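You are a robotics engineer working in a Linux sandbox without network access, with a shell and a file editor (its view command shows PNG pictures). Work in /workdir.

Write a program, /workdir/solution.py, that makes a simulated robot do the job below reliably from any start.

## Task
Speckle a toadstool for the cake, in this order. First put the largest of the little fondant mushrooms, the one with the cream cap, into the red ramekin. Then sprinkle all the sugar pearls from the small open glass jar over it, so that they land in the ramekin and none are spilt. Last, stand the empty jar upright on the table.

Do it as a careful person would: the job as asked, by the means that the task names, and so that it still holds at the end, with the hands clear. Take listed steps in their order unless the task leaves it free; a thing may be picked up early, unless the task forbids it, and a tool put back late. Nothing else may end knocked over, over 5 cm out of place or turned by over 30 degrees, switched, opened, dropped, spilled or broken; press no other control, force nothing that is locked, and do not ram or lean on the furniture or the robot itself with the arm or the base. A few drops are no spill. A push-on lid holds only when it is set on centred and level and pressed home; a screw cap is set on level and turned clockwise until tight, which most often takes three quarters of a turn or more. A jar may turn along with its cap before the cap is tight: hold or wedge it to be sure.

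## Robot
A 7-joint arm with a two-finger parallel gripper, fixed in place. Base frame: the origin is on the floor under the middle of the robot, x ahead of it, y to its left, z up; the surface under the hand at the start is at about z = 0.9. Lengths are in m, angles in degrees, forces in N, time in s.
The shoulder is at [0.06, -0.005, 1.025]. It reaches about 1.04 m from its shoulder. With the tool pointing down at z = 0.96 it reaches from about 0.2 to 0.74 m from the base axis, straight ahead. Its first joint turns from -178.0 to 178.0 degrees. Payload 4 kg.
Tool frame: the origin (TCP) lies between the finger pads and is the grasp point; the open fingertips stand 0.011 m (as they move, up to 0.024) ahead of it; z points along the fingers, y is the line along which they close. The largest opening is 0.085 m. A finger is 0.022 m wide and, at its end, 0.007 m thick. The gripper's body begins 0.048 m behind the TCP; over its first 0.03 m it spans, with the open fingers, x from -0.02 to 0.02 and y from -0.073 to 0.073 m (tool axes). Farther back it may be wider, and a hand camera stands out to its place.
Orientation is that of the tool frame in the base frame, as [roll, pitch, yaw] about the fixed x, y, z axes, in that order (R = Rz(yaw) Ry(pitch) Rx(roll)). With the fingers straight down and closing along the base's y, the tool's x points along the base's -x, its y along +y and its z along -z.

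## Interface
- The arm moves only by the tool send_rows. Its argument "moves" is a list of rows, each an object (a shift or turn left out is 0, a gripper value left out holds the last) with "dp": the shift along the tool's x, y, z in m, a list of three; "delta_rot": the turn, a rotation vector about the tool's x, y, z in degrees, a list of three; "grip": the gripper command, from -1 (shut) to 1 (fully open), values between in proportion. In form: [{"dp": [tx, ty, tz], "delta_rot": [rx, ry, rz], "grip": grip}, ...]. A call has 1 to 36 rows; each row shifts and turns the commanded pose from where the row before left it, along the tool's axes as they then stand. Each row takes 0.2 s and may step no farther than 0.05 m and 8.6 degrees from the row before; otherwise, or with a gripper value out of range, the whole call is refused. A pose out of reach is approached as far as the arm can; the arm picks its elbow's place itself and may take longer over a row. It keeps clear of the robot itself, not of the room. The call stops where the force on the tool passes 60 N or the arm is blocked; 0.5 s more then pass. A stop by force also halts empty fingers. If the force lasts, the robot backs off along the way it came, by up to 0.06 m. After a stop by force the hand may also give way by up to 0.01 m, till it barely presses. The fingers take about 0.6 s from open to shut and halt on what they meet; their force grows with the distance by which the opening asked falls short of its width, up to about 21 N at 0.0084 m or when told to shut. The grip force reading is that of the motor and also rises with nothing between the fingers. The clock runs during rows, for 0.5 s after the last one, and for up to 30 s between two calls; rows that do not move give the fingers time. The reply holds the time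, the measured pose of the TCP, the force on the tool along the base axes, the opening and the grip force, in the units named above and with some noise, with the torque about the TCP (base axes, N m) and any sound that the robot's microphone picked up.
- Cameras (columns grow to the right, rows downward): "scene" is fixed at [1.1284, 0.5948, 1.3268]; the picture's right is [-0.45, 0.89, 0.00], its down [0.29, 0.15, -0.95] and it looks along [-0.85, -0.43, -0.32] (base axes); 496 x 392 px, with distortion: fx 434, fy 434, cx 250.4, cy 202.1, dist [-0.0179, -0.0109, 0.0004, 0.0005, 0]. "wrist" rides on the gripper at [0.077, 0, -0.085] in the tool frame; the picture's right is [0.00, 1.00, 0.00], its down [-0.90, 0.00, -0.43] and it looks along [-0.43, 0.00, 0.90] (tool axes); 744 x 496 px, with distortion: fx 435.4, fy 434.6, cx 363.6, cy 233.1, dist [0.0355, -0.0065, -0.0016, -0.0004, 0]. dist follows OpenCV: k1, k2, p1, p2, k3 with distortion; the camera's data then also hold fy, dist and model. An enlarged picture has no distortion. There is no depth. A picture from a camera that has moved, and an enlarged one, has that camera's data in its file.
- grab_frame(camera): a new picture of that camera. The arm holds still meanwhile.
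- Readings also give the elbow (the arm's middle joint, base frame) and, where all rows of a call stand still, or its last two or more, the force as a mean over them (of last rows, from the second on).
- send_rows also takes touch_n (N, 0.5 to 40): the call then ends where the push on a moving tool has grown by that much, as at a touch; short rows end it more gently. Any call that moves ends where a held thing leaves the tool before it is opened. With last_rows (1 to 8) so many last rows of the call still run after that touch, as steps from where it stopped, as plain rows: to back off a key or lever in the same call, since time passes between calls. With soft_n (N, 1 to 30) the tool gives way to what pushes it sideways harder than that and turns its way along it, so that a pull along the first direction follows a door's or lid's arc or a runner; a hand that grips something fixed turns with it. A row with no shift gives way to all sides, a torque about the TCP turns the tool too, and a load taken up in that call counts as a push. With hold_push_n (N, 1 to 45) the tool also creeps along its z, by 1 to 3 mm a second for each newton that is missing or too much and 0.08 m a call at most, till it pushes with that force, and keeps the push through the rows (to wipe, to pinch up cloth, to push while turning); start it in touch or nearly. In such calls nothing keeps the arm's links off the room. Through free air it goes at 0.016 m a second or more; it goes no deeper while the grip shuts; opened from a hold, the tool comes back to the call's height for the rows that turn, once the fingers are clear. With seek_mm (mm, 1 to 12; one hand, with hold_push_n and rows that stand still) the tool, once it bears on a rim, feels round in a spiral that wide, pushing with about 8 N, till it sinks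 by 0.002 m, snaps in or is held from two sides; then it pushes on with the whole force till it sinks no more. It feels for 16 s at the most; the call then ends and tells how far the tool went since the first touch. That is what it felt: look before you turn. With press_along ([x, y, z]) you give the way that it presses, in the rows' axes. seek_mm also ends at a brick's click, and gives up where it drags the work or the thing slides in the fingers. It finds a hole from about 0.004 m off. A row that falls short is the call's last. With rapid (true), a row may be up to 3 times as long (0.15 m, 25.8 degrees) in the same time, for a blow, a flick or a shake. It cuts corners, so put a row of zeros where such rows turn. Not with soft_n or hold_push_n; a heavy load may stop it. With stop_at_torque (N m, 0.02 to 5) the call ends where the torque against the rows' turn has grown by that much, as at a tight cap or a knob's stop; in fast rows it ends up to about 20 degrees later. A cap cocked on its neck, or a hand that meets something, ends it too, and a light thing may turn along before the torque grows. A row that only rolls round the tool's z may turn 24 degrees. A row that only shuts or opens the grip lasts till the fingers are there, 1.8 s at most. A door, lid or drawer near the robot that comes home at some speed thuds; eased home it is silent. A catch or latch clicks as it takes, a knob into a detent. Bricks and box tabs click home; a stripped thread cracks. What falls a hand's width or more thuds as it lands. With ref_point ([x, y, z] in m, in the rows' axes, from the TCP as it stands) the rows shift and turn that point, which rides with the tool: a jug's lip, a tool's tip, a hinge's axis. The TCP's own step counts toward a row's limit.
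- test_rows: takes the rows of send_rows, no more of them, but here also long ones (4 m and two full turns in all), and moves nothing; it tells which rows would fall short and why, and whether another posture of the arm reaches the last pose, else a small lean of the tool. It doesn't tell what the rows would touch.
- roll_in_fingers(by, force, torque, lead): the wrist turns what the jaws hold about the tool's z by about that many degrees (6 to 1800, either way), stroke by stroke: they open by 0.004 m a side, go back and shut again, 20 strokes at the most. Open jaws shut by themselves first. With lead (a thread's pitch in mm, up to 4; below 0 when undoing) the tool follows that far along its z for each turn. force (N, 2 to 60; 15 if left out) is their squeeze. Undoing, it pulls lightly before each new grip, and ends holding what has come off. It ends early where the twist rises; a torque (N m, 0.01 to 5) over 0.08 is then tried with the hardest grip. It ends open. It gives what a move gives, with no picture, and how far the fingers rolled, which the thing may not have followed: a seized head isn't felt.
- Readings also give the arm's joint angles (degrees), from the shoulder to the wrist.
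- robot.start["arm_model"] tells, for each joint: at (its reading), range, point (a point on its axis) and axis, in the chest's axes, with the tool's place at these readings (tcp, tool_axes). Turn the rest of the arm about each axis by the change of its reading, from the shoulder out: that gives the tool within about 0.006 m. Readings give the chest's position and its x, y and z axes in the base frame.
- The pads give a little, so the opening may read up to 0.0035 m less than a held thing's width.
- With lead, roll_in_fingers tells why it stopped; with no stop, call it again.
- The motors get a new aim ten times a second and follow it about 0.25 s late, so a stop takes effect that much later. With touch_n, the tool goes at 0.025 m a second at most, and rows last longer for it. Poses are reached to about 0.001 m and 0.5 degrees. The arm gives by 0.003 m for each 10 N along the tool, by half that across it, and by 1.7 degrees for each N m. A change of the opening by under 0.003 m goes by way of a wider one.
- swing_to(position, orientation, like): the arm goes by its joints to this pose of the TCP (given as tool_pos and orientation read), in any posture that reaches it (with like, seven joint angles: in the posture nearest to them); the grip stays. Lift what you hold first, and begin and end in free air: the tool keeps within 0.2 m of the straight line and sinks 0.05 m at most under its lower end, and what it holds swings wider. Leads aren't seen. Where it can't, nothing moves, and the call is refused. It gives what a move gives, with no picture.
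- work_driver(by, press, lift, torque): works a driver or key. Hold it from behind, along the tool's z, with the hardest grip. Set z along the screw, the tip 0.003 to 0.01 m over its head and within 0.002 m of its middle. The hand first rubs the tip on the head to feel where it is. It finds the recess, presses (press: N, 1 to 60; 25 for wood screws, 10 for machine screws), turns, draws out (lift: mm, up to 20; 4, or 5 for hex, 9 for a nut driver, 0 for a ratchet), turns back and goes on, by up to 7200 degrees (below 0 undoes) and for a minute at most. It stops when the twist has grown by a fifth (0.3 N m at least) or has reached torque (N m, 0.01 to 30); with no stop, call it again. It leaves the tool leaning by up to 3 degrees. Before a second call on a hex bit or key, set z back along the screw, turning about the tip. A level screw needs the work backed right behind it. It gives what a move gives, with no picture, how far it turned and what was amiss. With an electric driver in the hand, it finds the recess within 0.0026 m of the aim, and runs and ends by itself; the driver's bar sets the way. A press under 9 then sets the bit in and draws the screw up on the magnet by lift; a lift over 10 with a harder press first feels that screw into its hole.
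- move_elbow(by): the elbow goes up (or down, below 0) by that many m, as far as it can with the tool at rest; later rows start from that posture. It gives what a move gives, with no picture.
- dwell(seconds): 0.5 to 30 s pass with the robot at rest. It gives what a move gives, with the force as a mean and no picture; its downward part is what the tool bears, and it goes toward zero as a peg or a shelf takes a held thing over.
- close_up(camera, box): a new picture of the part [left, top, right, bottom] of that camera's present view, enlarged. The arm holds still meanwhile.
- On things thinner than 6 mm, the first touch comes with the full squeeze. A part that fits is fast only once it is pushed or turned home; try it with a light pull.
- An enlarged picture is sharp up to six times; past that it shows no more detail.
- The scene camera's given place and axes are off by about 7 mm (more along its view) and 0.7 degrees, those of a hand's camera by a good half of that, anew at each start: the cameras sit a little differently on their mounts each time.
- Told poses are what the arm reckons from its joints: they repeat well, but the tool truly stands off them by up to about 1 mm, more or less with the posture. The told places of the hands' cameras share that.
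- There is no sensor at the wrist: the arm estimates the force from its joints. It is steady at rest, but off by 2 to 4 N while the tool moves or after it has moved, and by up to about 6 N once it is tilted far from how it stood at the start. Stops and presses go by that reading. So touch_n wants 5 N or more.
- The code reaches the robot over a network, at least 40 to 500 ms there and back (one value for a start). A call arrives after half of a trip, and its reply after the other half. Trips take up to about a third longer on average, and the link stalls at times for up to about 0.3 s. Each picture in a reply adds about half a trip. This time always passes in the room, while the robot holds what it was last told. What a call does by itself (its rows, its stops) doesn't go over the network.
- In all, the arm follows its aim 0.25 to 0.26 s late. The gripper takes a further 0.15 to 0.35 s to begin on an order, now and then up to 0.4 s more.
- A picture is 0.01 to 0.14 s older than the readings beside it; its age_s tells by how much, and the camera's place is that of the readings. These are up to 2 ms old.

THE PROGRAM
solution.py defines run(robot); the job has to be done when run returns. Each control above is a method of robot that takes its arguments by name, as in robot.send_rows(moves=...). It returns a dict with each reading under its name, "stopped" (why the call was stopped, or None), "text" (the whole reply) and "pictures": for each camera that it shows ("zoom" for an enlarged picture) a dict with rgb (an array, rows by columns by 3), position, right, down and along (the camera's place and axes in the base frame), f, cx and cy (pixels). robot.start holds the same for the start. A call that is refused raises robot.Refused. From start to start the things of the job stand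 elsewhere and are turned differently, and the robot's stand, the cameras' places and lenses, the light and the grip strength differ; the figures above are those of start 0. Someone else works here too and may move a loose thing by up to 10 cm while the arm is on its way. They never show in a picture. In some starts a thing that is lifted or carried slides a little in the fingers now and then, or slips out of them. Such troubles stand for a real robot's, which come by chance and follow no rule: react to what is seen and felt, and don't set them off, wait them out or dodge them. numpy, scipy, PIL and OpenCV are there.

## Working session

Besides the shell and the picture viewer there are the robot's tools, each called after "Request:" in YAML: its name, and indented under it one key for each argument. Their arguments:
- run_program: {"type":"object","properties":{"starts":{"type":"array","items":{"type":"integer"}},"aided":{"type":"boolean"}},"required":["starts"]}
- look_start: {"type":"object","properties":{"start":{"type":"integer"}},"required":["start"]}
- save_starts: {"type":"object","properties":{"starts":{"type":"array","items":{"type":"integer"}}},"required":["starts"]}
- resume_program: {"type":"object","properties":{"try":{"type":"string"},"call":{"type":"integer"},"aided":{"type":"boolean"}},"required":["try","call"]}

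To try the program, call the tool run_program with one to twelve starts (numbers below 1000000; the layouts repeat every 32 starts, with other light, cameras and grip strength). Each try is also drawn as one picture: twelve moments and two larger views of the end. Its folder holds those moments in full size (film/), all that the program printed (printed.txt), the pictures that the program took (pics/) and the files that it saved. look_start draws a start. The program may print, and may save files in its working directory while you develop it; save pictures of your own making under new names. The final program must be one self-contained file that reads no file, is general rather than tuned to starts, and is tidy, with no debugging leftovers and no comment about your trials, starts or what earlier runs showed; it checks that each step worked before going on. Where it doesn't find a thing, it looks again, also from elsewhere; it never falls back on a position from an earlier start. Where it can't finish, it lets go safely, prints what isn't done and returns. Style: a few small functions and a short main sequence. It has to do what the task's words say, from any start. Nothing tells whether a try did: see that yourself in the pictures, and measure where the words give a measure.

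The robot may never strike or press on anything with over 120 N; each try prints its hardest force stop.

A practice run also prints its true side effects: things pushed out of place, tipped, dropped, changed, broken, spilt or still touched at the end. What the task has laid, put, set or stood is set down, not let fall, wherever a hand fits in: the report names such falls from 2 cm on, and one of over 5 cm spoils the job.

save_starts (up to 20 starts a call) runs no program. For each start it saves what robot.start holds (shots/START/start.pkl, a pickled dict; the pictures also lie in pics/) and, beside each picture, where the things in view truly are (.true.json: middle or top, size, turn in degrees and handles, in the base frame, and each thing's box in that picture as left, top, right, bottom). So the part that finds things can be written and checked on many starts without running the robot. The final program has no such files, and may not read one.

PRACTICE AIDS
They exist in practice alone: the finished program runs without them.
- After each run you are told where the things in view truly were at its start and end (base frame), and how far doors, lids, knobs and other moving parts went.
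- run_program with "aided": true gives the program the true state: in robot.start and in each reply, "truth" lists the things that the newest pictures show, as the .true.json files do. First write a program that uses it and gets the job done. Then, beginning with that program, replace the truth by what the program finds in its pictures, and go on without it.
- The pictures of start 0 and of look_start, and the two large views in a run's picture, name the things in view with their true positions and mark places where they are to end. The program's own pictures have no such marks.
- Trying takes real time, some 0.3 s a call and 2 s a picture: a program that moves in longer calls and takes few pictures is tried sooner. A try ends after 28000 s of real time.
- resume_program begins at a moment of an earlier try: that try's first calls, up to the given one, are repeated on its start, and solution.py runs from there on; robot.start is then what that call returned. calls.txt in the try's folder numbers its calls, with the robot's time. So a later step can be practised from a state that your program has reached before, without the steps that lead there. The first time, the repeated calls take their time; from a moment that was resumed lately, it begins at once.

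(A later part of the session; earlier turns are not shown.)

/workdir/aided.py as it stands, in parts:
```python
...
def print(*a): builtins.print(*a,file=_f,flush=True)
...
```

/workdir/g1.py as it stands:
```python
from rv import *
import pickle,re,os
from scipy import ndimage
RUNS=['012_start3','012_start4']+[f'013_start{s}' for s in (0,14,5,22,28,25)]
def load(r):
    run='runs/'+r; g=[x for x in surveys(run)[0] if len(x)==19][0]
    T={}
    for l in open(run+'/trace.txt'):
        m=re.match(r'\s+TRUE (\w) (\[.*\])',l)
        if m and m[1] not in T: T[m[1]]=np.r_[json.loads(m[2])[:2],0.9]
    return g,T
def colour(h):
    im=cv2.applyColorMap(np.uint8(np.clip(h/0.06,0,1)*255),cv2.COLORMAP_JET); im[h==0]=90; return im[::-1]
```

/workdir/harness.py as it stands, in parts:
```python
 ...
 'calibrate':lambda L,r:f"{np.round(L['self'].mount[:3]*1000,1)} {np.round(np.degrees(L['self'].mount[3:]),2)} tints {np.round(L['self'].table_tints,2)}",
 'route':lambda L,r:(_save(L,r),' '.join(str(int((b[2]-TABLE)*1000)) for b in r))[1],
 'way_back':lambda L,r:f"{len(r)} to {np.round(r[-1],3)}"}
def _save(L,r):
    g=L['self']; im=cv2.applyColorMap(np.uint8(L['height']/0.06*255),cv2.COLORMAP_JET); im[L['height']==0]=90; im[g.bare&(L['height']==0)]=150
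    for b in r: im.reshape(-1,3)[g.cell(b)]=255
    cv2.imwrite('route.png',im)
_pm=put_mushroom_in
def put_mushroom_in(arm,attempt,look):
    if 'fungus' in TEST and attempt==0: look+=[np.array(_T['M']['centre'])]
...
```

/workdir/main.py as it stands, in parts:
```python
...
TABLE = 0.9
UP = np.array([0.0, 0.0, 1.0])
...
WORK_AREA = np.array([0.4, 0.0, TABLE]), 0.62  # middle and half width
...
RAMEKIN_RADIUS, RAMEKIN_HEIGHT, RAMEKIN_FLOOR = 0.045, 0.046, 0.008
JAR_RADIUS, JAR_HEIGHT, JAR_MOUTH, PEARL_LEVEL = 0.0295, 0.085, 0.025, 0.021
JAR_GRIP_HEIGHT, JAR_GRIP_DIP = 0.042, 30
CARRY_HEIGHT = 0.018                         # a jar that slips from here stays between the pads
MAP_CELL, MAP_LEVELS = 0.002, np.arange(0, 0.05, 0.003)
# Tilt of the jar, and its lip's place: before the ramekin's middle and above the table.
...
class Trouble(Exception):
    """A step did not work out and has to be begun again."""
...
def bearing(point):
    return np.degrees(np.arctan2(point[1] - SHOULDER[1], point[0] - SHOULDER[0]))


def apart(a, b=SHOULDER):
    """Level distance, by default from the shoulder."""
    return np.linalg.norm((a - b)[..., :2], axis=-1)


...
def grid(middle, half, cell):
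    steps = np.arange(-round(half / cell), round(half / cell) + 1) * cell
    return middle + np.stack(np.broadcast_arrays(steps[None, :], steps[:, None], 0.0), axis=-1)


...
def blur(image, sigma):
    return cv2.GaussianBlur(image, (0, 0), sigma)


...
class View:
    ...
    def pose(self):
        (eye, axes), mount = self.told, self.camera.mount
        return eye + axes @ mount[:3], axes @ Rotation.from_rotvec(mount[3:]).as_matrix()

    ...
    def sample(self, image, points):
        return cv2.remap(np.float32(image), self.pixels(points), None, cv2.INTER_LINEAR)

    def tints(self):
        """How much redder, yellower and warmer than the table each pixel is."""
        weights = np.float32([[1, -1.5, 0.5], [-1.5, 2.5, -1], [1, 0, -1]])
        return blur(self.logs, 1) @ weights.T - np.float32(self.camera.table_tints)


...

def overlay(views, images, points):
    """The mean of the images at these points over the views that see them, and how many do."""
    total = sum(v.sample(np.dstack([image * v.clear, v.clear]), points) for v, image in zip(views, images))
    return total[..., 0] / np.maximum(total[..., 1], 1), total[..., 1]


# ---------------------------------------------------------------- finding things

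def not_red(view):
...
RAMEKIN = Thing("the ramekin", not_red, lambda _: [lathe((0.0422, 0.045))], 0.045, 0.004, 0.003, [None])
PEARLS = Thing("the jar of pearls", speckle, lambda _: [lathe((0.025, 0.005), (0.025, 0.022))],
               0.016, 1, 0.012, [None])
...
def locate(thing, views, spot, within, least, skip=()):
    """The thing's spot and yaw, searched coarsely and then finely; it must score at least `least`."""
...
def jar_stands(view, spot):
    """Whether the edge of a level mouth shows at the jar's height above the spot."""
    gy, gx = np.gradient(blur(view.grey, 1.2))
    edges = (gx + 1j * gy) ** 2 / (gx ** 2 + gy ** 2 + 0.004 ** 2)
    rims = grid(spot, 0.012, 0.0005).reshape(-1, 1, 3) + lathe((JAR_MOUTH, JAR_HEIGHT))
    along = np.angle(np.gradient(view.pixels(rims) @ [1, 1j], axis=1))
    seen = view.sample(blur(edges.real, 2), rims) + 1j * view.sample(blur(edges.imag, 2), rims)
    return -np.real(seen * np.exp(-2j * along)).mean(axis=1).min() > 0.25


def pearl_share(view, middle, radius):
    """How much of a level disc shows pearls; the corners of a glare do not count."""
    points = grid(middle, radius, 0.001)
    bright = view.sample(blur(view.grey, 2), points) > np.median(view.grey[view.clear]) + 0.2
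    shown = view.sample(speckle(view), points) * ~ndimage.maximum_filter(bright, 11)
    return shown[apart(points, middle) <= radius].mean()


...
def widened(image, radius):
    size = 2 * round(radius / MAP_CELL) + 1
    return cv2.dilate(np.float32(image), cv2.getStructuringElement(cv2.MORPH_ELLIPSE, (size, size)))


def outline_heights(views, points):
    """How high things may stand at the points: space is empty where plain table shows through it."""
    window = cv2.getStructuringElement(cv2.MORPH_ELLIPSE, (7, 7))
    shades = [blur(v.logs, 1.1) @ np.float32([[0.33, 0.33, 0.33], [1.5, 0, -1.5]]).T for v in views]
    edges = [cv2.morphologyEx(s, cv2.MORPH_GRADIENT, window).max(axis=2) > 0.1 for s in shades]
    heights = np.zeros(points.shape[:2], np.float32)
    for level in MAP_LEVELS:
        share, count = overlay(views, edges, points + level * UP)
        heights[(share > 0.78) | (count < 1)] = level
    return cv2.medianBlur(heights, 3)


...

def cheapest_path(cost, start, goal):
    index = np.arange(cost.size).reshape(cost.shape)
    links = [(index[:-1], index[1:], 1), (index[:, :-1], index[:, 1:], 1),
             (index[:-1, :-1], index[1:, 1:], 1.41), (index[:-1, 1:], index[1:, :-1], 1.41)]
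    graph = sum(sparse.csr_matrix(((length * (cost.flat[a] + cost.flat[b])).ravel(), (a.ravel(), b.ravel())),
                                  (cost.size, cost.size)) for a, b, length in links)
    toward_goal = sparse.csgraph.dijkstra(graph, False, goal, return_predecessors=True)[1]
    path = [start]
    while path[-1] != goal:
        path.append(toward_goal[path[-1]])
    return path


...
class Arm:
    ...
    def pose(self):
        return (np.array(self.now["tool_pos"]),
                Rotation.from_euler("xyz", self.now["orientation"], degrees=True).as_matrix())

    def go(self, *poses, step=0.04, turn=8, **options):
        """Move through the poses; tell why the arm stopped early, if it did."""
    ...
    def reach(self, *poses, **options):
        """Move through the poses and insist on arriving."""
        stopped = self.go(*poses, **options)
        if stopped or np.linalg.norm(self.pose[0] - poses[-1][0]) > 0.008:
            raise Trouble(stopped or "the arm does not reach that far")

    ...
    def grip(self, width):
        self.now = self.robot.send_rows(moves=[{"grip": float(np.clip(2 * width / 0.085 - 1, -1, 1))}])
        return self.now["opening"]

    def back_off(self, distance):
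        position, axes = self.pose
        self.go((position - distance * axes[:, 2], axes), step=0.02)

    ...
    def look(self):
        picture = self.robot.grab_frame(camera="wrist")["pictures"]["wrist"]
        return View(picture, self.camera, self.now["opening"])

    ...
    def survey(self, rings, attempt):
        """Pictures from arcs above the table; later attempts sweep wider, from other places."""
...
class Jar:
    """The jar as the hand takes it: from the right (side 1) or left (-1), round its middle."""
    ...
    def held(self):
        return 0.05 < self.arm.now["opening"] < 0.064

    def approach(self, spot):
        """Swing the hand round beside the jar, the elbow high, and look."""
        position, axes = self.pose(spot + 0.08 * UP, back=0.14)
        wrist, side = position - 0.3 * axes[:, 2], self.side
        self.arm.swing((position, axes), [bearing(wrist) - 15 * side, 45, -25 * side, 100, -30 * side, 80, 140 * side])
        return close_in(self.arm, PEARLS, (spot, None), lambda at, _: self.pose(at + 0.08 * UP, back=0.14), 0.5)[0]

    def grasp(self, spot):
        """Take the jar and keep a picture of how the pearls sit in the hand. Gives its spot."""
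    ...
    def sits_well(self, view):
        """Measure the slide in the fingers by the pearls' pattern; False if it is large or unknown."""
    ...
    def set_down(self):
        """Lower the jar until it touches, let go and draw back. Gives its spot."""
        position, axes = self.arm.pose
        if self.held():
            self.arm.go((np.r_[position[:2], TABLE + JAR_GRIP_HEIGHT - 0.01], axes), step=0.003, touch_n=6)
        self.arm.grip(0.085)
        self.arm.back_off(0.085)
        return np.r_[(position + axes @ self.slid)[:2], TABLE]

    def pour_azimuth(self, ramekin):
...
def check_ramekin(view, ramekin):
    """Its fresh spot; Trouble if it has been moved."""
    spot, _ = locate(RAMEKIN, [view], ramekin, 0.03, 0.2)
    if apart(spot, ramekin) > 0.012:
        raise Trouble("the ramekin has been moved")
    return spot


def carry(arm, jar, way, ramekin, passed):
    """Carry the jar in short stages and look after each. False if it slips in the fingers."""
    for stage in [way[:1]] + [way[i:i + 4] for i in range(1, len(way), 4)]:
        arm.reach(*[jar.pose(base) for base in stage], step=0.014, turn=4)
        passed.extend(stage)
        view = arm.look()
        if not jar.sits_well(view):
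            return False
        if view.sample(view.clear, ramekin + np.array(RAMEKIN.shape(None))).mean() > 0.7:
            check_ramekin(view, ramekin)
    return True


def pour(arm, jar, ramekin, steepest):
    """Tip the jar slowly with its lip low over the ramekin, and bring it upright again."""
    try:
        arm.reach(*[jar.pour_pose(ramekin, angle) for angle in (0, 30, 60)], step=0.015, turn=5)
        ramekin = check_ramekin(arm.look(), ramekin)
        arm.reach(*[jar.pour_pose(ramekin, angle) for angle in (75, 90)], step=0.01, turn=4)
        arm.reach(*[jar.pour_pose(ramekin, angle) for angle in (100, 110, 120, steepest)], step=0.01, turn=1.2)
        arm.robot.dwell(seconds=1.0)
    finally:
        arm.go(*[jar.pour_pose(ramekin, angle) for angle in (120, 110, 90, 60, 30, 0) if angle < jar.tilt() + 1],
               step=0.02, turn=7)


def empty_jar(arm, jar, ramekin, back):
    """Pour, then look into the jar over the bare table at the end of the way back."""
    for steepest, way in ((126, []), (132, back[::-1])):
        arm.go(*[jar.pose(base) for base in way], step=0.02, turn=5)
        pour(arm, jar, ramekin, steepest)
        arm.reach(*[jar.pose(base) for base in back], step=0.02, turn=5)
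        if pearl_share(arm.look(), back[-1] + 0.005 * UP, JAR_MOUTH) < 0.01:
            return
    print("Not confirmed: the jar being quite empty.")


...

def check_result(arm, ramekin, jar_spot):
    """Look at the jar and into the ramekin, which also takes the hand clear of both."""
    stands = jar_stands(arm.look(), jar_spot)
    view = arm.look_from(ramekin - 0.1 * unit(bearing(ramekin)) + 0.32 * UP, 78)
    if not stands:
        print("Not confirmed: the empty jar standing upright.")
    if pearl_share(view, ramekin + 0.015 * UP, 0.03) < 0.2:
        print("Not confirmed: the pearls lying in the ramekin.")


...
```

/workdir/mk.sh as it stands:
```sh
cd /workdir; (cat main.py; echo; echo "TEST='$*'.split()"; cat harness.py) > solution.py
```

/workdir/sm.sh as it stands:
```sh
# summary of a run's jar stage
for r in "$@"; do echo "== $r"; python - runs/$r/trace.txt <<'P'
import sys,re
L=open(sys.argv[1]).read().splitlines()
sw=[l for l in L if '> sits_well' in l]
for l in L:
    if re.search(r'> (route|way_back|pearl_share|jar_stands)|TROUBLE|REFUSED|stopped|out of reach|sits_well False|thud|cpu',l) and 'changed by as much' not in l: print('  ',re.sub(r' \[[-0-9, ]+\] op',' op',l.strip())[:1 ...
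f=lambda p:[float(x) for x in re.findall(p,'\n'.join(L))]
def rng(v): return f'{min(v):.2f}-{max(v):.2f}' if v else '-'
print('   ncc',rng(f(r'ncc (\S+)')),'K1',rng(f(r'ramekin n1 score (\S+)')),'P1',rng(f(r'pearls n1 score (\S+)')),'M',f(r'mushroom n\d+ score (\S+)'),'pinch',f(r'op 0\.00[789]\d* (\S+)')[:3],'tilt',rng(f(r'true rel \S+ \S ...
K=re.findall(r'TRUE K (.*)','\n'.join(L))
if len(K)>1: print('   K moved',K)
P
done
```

View /workdir/v/a.png

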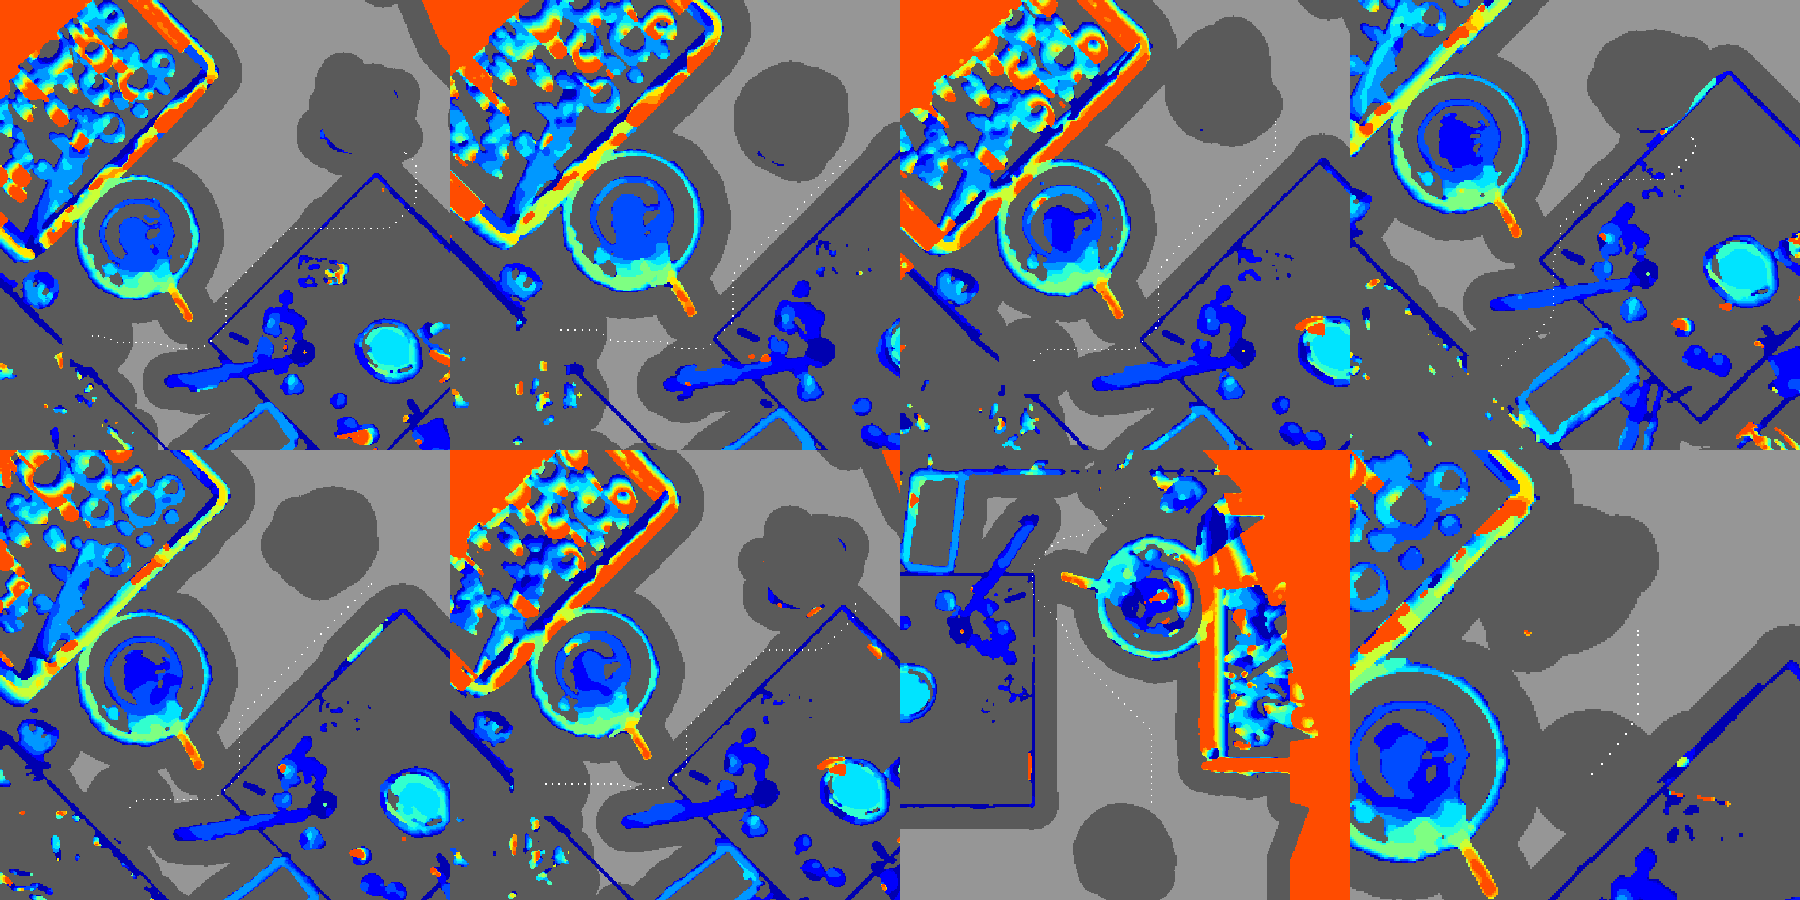

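```bash
cd /workdir; python - <<'E'
s=open('main.py').read()
a=s.index('def outline_heights'); b=s.index('def cheapest_path')
s=s[:a]+'''def depth_cues(view):
    """Per pixel: whether it lies on an edge, its fine detail, and that detail squared."""
    shades = blur(view.logs, 1.1) @ np.float32([[0.33, 0.33, 0.33], [1.5, 0, -1.5]]).T
    steps = cv2.morphologyEx(shades, cv2.MORPH_GRADIENT, cv2.getStructuringElement(cv2.MORPH_ELLIPSE, (7, 7)))
    detail = blur(view.grey, 1) - blur(view.grey, 4)
    detail /= np.sqrt(blur(detail ** 2, 4) + 0.02 ** 2)
    return np.dstack([steps.max(axis=2) > 0.1, detail, detail ** 2])


def clutter_heights(views, points):
    """Space is empty where plain table shows through it, or well above where the views agree."""
    cues, levels = [depth_cues(v) for v in views], np.arange(0, 0.05, 0.003)
    filled, agreement = np.zeros(points.shape[:2], np.float32), []
    for level in levels:
        edge, detail, squared, count = overlay(views, cues, points + level * UP)
        filled[(edge > 0.78) | (count < 1)] = level
        agreement.append(blur((count * detail ** 2 - squared) / np.maximum(count - 1, 1), 0.006 / MAP_CELL))
    outline = np.where(count > 1.5, levels[np.argmax(agreement, axis=0)], levels[-1])
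    return cv2.medianBlur(np.float32(np.minimum(filled, 1.5 * outline + 0.003)), 5)


class Ground:
    """A map of how high things stand, and of where there is room for jar and hand on the bare table."""

    def __init__(self, views, jar, ramekin):
        self.points = grid((jar + ramekin) / 2, apart(jar, ramekin) / 2 + 0.2, MAP_CELL)
        height = clutter_heights(views, self.points)
        height[(apart(self.points, jar) < 0.05) | (apart(self.points, ramekin) < 0.065)] = 0
        height[apart(self.points, ramekin) < RAMEKIN_RADIUS] = RAMEKIN_HEIGHT
        self.below = widened(height, JAR_RADIUS + 0.007)
        covered = abs(overlay(views, [v.tints()[..., 2] for v in views], self.points)[0]) > 0.1
        crowded = widened(covered, JAR_RADIUS + 0.008) + widened(height > 0.025, 0.065) + (self.below > 0.004)
        self.room = (crowded == 0) & (abs(apart(self.points) - 0.5) < 0.27)

    def cell(self, spot):
        return int(apart(self.points, spot).argmin())

    def room_near(self, spot, otherwise):
        return min(self.points[self.room], key=lambda at: apart(at, spot), default=otherwise)

    def route(self, start, goal):
        """Places for the jar's base, a finger's width apart, along the way that lets it stay lowest."""
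        cells = cheapest_path(1 + (blur(self.below, 3) / 0.012) ** 2, self.cell(start), self.cell(goal))
        spots = ndimage.uniform_filter1d(self.points.reshape(-1, 3)[cells], 7, axis=0, mode="nearest")
        lift = np.maximum(self.below.flat[cells] + 0.01, CARRY_HEIGHT)
        steps = np.arange(len(cells))
        lift = (lift - 0.0035 * np.maximum(abs(steps - steps[:, None]) - 3, 0)).max(axis=1)
        spots[0], spots[-1] = start, goal
        return list((spots + lift[:, None] * UP)[np.r_[steps[:-1:5], -1]])


'''+s[b:]
s=s.replace("MAP_CELL, MAP_LEVELS = 0.002, np.arange(0, 0.05, 0.003)","MAP_CELL = 0.002")
a=s.index('def overlay'); b=s.index('# ---------------------------------------------------------------- finding')
s=s[:a]+'''def overlay(views, images, points):
    """The mean of each image channel at these points over the views that see them, and how many do."""
    total = sum(v.sample(np.dstack([image, v.clear]) * v.clear[..., None], points) for v, image in zip(views, images))
    *sums, count = np.moveaxis(total, 2, 0)
    return *(sums / np.maximum(count, 1)), count


'''+s[b:]
a=s.index('def carry(arm'); b=s.index('def pour(arm')
s=s[:a]+'''def carry(arm, jar, way, ramekin):
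    """Carry the jar in short stages and look after each. False if it slips in the fingers."""
    for stage in [way[:1]] + [way[i:i + 4] for i in range(1, len(way), 4)]:
        arm.reach(*[jar.pose(base) for base in stage], step=0.014, turn=4)
        view = arm.look()
        if not jar.sits_well(view):
            return False
        if view.sample(view.clear, ramekin + np.array(RAMEKIN.shape(None))).mean() > 0.7:
            check_ramekin(view, ramekin)
    return True


'''+s[b:]
a=s.index('def empty_jar'); b=s.index('def check_result')
s=s[:a]+'''def empty_jar(arm, jar, ramekin, onward):
    """Pour, then look into the jar over the bare table at the end of the way onward."""
    for steepest, way in ((126, []), (132, onward[::-1])):
        arm.go(*[jar.pose(base) for base in way], step=0.02, turn=5)
        pour(arm, jar, ramekin, steepest)
        arm.reach(*[jar.pose(base) for base in onward], step=0.02, turn=5)
        if pearl_share(arm.look(), onward[-1] + 0.005 * UP, JAR_MOUTH) < 0.01:
            return
    print("Not confirmed: the jar being quite empty.")


def sprinkle_pearls(arm, attempt):
    """Fetch the jar, empty it over the ramekin and stand it down. Gives both their spots."""
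    views = arm.survey(5, attempt)
    ramekin, _ = locate(RAMEKIN, views, *WORK_AREA, 0.25)
    home, _ = locate(PEARLS, views, *WORK_AREA, 0.5, [ramekin])
    ground = Ground(views, home, ramekin)
    jar = Jar(arm, 1 if bearing(home) < bearing(ramekin) + 15 else -1)
    spot, beside = jar.approach(home), jar.beside(ramekin)
    try:
        for _ in range(8):
            if carry(arm, jar, ground.route(jar.grasp(spot), beside), ramekin):
                break
            spot = jar.set_down()
        else:
            raise Trouble("the jar keeps slipping")
        empty_jar(arm, jar, ramekin, ground.route(beside, ground.room_near(beside, home)))
    except Trouble:
        if jar.held():
            way = ground.route(jar.spot(), ground.room_near(jar.spot(), home))
            arm.go(*[jar.pose(base) for base in way], step=0.015, turn=4)
        jar.set_down()
        raise
    return ramekin, jar.set_down()


'''+s[b:]
s=s.replace('''        position, axes = self.arm.pose
        if self.held():
            self.arm.go((np.r_[position[:2], TABLE + JAR_GRIP_HEIGHT - 0.01], axes), step=0.003, touch_n=6)
        self.arm.grip(0.085)
        self.arm.back_off(0.085)
        return np.r_[(position + axes @ self.slid)[:2], TABLE]
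''','''        (position, axes), spot = self.arm.pose, self.spot()
        if self.held():
            self.arm.go((np.r_[position[:2], TABLE + JAR_GRIP_HEIGHT - 0.01], axes), step=0.003, touch_n=6)
        self.arm.grip(0.085)
        self.arm.back_off(0.085)
        return spot
''')
s=s.replace('''    def approach(self, spot):''','''    def spot(self):
        position, axes = self.arm.pose
        return np.r_[(position + axes @ self.slid)[:2], TABLE]

    def approach(self, spot):''')
s=s.replace(".min() > 0.25",".min() > 0.35")
open('main.py','w').write(s)
h=open('harness.py').read()
h=h.replace(""",
 'way_back':lambda L,r:f"{len(r)} to {np.round(r[-1],3)}"}""","}")
a=h.index('def _save'); b=h.index('_pm=')
h=h[:a]+'''_W=[]
def _save(L,r):
    g=L['self']; _W.extend(r); im=cv2.applyColorMap(np.uint8(g.below/0.06*255),cv2.COLORMAP_JET); im[g.below==0]=90; im[g.room]=150
    for b in _W: im.reshape(-1,3)[g.cell(b)]=255
    cv2.imwrite('route.png',im)
'''+h[b:]
h=h.replace("' '.join(str(int((b[2]-TABLE)*1000)) for b in r))","' '.join(str(round((b[2]-TABLE)*1000)) for b in r)+f' to {np.round(r[-1],3)}')")
open('harness.py','w').write(h)
E
sed -i "s/replace(' 17',' .')/replace(' 18',' .')/" sm.sh
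cat > g2.py <<'E'
from g1 import *
import time
ims=[]
for r in RUNS:
    views,T=load(r); t=time.process_time()
    G=M.Ground(views,T['J'],T['K']); jar=M.Jar(None,1 if M.bearing(T['J'])<M.bearing(T['K'])+15 else -1)
    B=jar.beside(T['K']); way=G.route(T['J'],B); on=G.route(B,G.room_near(B,T['J']))
    print(r,round(time.process_time()-t,1),' '.join(str(round((b[2]-0.9)*1000)) for b in way+on).replace('18','.'),len(on))
    h=G.below; im=cv2.applyColorMap(np.uint8(h/0.06*255),cv2.COLORMAP_JET); im[h==0]=90; im[G.room]=150
    for b in way: im.reshape(-1,3)[G.cell(b)]=255
    for b in on: im.reshape(-1,3)[G.cell(b)]=(255,0,255)
    n=len(im); im=im[n//8:-n//8,n//8:-n//8]
    ims.append(cv2.resize(im[::-1],(450,450),interpolation=cv2.INTER_NEAREST))
cv2.imwrite('v/a.png',np.vstack([np.hstack(ims[:4]),np.hstack(ims[4:])]))
E
python g2.py
```

```text
012_start3 7.9 . . . . . . . . . . . . . . . . . . . . . . . . . . . . . . . . . . . . . . . . . . . . . . . . . . 19 19 19 19 19 . . . . . . 4
012_start4 5.9 . . . . . . . . . . . . . . . . 22 22 22 22 22 22 . . . . . . . . . . . . . . . . . . . . . . . . . . . . . . 4
013_start0 6.5 . . . . . . . . . . . 22 22 22 22 22 22 . . . . . . . . . . . . . . . . . . . . . . . . . . . . . . . . . . . 2
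013_start14 6.0 . . . . 22 22 22 22 22 22 22 22 22 22 22 . . . . . . . . . . . . . . . . . . . . . . . . 20 34 34 34 31 . . . . . . . . . . . . . 15
013_start5 6.5 . . . . . . . . . . . 19 22 . . . . . . . . . . . . . . . . . . . . . . . . . . . . . . . . . . . . 3
013_start22 6.8 . . . . . . . . . . . . . . 22 22 22 22 22 22 . . . . . . . . . . . . . . . . . . . . . . . . . . . . . . . . . . . . . . . . . . . . . . . . . . . 17
013_start28 7.3 . . . . . . . . . . . . . . . 22 22 . . . . . . . . . . . . . . . . . . . . . . . . . . . . . . . . . . . . . . . . . . 3
013_start25 3.9 . . . . . . . . . . . . . . . . . . . 3
```

View /workdir/v/a.png

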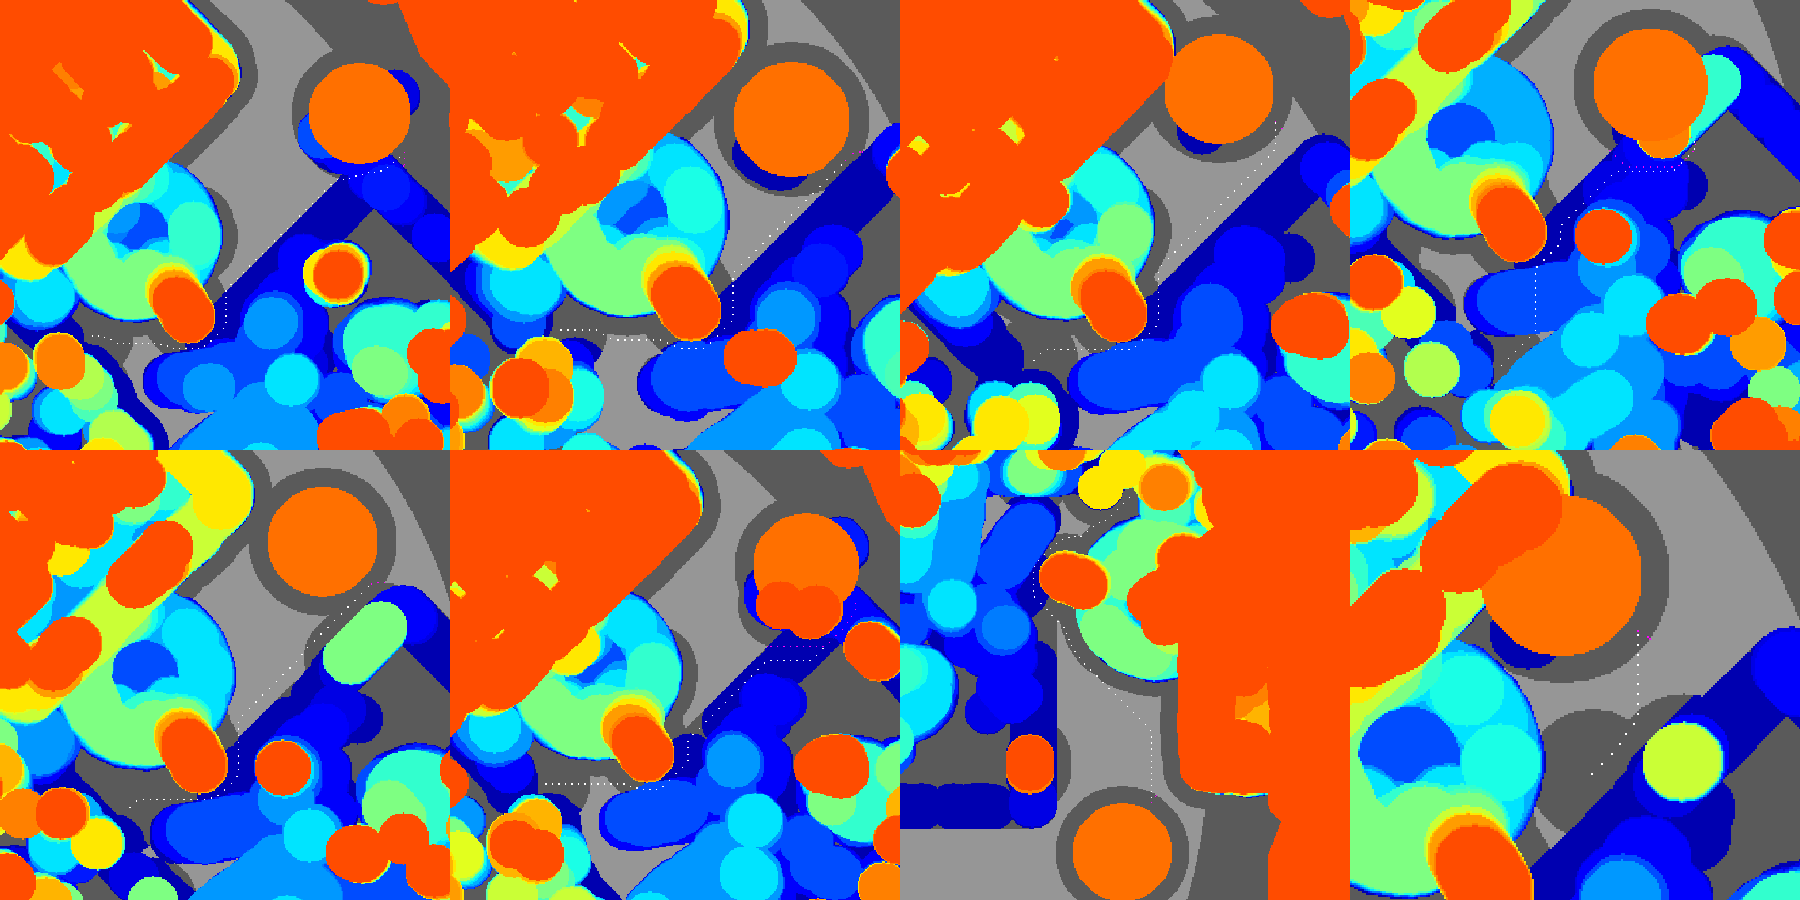

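```bash
cd /workdir && sh mk.sh && cat mk.sh sm.sh tr.sh && cat harness.py && wc -l main.py
```

```text
cd /workdir; (cat main.py; echo; echo "TEST='$*'.split()"; cat harness.py) > solution.py
# summary of a run's jar stage
for r in "$@"; do echo "== $r"; python - runs/$r/trace.txt <<'P'
import sys,re
L=open(sys.argv[1]).read().splitlines()
sw=[l for l in L if '> sits_well' in l]
for l in L:
    if re.search(r'> (route|way_back|pearl_share|jar_stands)|TROUBLE|REFUSED|stopped|out of reach|sits_well False|thud|cpu',l) and 'changed by as much' not in l: print('  ',re.sub(r' \[[-0-9, ]+\] op',' op',l.strip())[:170].replace(' 18',' .'))
f=lambda p:[float(x) for x in re.findall(p,'\n'.join(L))]
def rng(v): return f'{min(v):.2f}-{max(v):.2f}' if v else '-'
print('   ncc',rng(f(r'ncc (\S+)')),'K1',rng(f(r'ramekin n1 score (\S+)')),'P1',rng(f(r'pearls n1 score (\S+)')),'M',f(r'mushroom n\d+ score (\S+)'),'pinch',f(r'op 0\.00[789]\d* (\S+)')[:3],'tilt',rng(f(r'true rel \S+ \S+ tilt (\S+)')),'rel',rng(f(r'true rel \S+ (\S+)')))
K=re.findall(r'TRUE K (.*)','\n'.join(L))
if len(K)>1: print('   K moved',K)
P
done
# tr.sh run : trace without survey moves
grep -v look runs/$1/trace.txt | grep -vE 'send_ [0-9]+ [0-9.]+ \[[-0-9.]+, [-0-9.]+, 1\.1[67]' | sed -E 's/ \[[-0-9, ]+\] op/ op/' | cut -c1-${2:-150}


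# ======== development harness
import time as _time
_f=open('trace.txt','w')
def _p(*a): print(*a,file=_f,flush=True)
_N={'fondant mushroom':'M','ramekin':'K','open jar of sugar pearls':'J'}; _T={}
def _note(r):
    for t in r.get('truth') or []:
        if t['name'] not in _N or t['size'][0]<0.033: continue
        n=_N[t['name']]; o=_T.get(n)
        if o is None or np.linalg.norm(np.subtract(o['centre'],t['centre']))>0.0009: _p('     TRUE',n,t['centre'],t['yaw'],t['tilt'])
        _T[n]=t
class _R:
    def __init__(s,r): s.r=r; s.start=r.start; s.Refused=r.Refused; s.n=0; _note(r.start)
    def __getattr__(s,k):
        def f(**kw):
            try: r=getattr(s.r,k)(**kw)
            except s.Refused as e: _p('REFUSED',k,e); raise
            s.n+=1
            if 'tool_pos' in r: _p(s.n,k[:5],len(kw.get('moves',[])),r['t'],r['tool_pos'],np.round(r['joint angles']).astype(int).tolist(),'op',r['opening'],r['grip_force'],r['ft_force'],(r['stopped'] or '')[:70],*[l[:150] for l in r['text'].splitlines() if 'sound' in l or 'reach' in l or 'heard' in l or 'thud' in l])
            else: _p(s.n,'look')
            _note(r)
            if 'drop' in TEST and k=='send_rows' and r['tool_pos'][2]>0.975 and r['opening']<0.012 and r['grip_force']>1:
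                TEST.remove('drop'); _p('TEST drop')
                if 'high' in TEST: s.r.send_rows(moves=[{'dp':[0,0.01,-0.025]}]*2)
                s.r.send_rows(moves=[{'dp':[0,0.01,0],'grip':-0.5}]*3); r=s.r.send_rows(moves=[{'grip':-0.81}]); _note(r)
            return r
        return f
def _spy(fn,name,show):
    def g(*a,**k):
        try: r=fn(*a,**k)
        except Trouble as e:
            tb=e.__traceback__.tb_next; _p('  >',name,'TROUBLE',e,show(a,None,tb.tb_frame.f_locals) if name=='locate' else ''); raise
        return r
    return g
import sys as _sys
def _prof(frame,event,arg):
    if event!='return': return
    n=frame.f_code.co_name
    if n not in _SHOW or frame.f_globals is not globals(): return
    try: _p('  >',n,_SHOW[n](frame.f_locals,arg))
    except Exception as e: _p('  >',n,'?',repr(e)[:60])
def _err(L):
    t=_T.get({'the mushroom':'M','the ramekin':'K'}.get(L['thing'].name,'J'))
    return ' err '+str(np.round((L['spot']-t['centre'])[:2]*1000,1)) if t else ''
def _rel(L):
    if 'J' not in _T: return ''
    p,R=L['self'].arm.pose; d=np.array(_T['J']['centre'])-p; h=R[:,2]*[1,1,0]; h/=np.linalg.norm(h)
    return f" true rel {d@h*1000:.0f} {d[2]*1000:.0f} tilt {_T['J']['tilt']}"
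_SHOW={'locate':lambda L,r:f"{L['thing'].name} n{len(L['views'])} score {L['scores'].max():.2f} {np.round(L['spot'],4)} yaw {L['yaw']}"+_err(L),
 'sits_well':lambda L,r:f"{r} ncc {L['score']:.2f} shift {np.round(L['shift']*1000,1)}"+_rel(L),
 'pearl_share':lambda L,r:f"{r:.4f}",
 'jar_stands':lambda L,r:f"{r} {-np.real(L['seen']*np.exp(-2j*L['along'])).mean(axis=1).min():.2f}",
 'calibrate':lambda L,r:f"{np.round(L['self'].mount[:3]*1000,1)} {np.round(np.degrees(L['self'].mount[3:]),2)} tints {np.round(L['self'].table_tints,2)}",
 'route':lambda L,r:(_save(L,r),' '.join(str(round((b[2]-TABLE)*1000)) for b in r)+f' to {np.round(r[-1],3)}')[1]}
_W=[]
def _save(L,r):
    g=L['self']; _W.extend(r); im=cv2.applyColorMap(np.uint8(g.below/0.06*255),cv2.COLORMAP_JET); im[g.below==0]=90; im[g.room]=150
    for b in _W: im.reshape(-1,3)[g.cell(b)]=255
    cv2.imwrite('route.png',im)
_pm=put_mushroom_in
def put_mushroom_in(arm,attempt,look):
    if 'fungus' in TEST and attempt==0: look+=[np.array(_T['M']['centre'])]
    if 'fungus' in TEST and attempt==1: look.clear()
    return _pm(arm,attempt,look)
_sp=sprinkle_pearls
def sprinkle_pearls(arm,attempt):
    if 'short' in TEST: raise Trouble('short')
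    return _sp(arm,attempt)
_run=run
def run(robot):
    t=_time.process_time(); _sys.setprofile(_prof)
    try: _run(_R(robot))
    finally: _sys.setprofile(None); _p('cpu',_time.process_time()-t)
708 main.py
```

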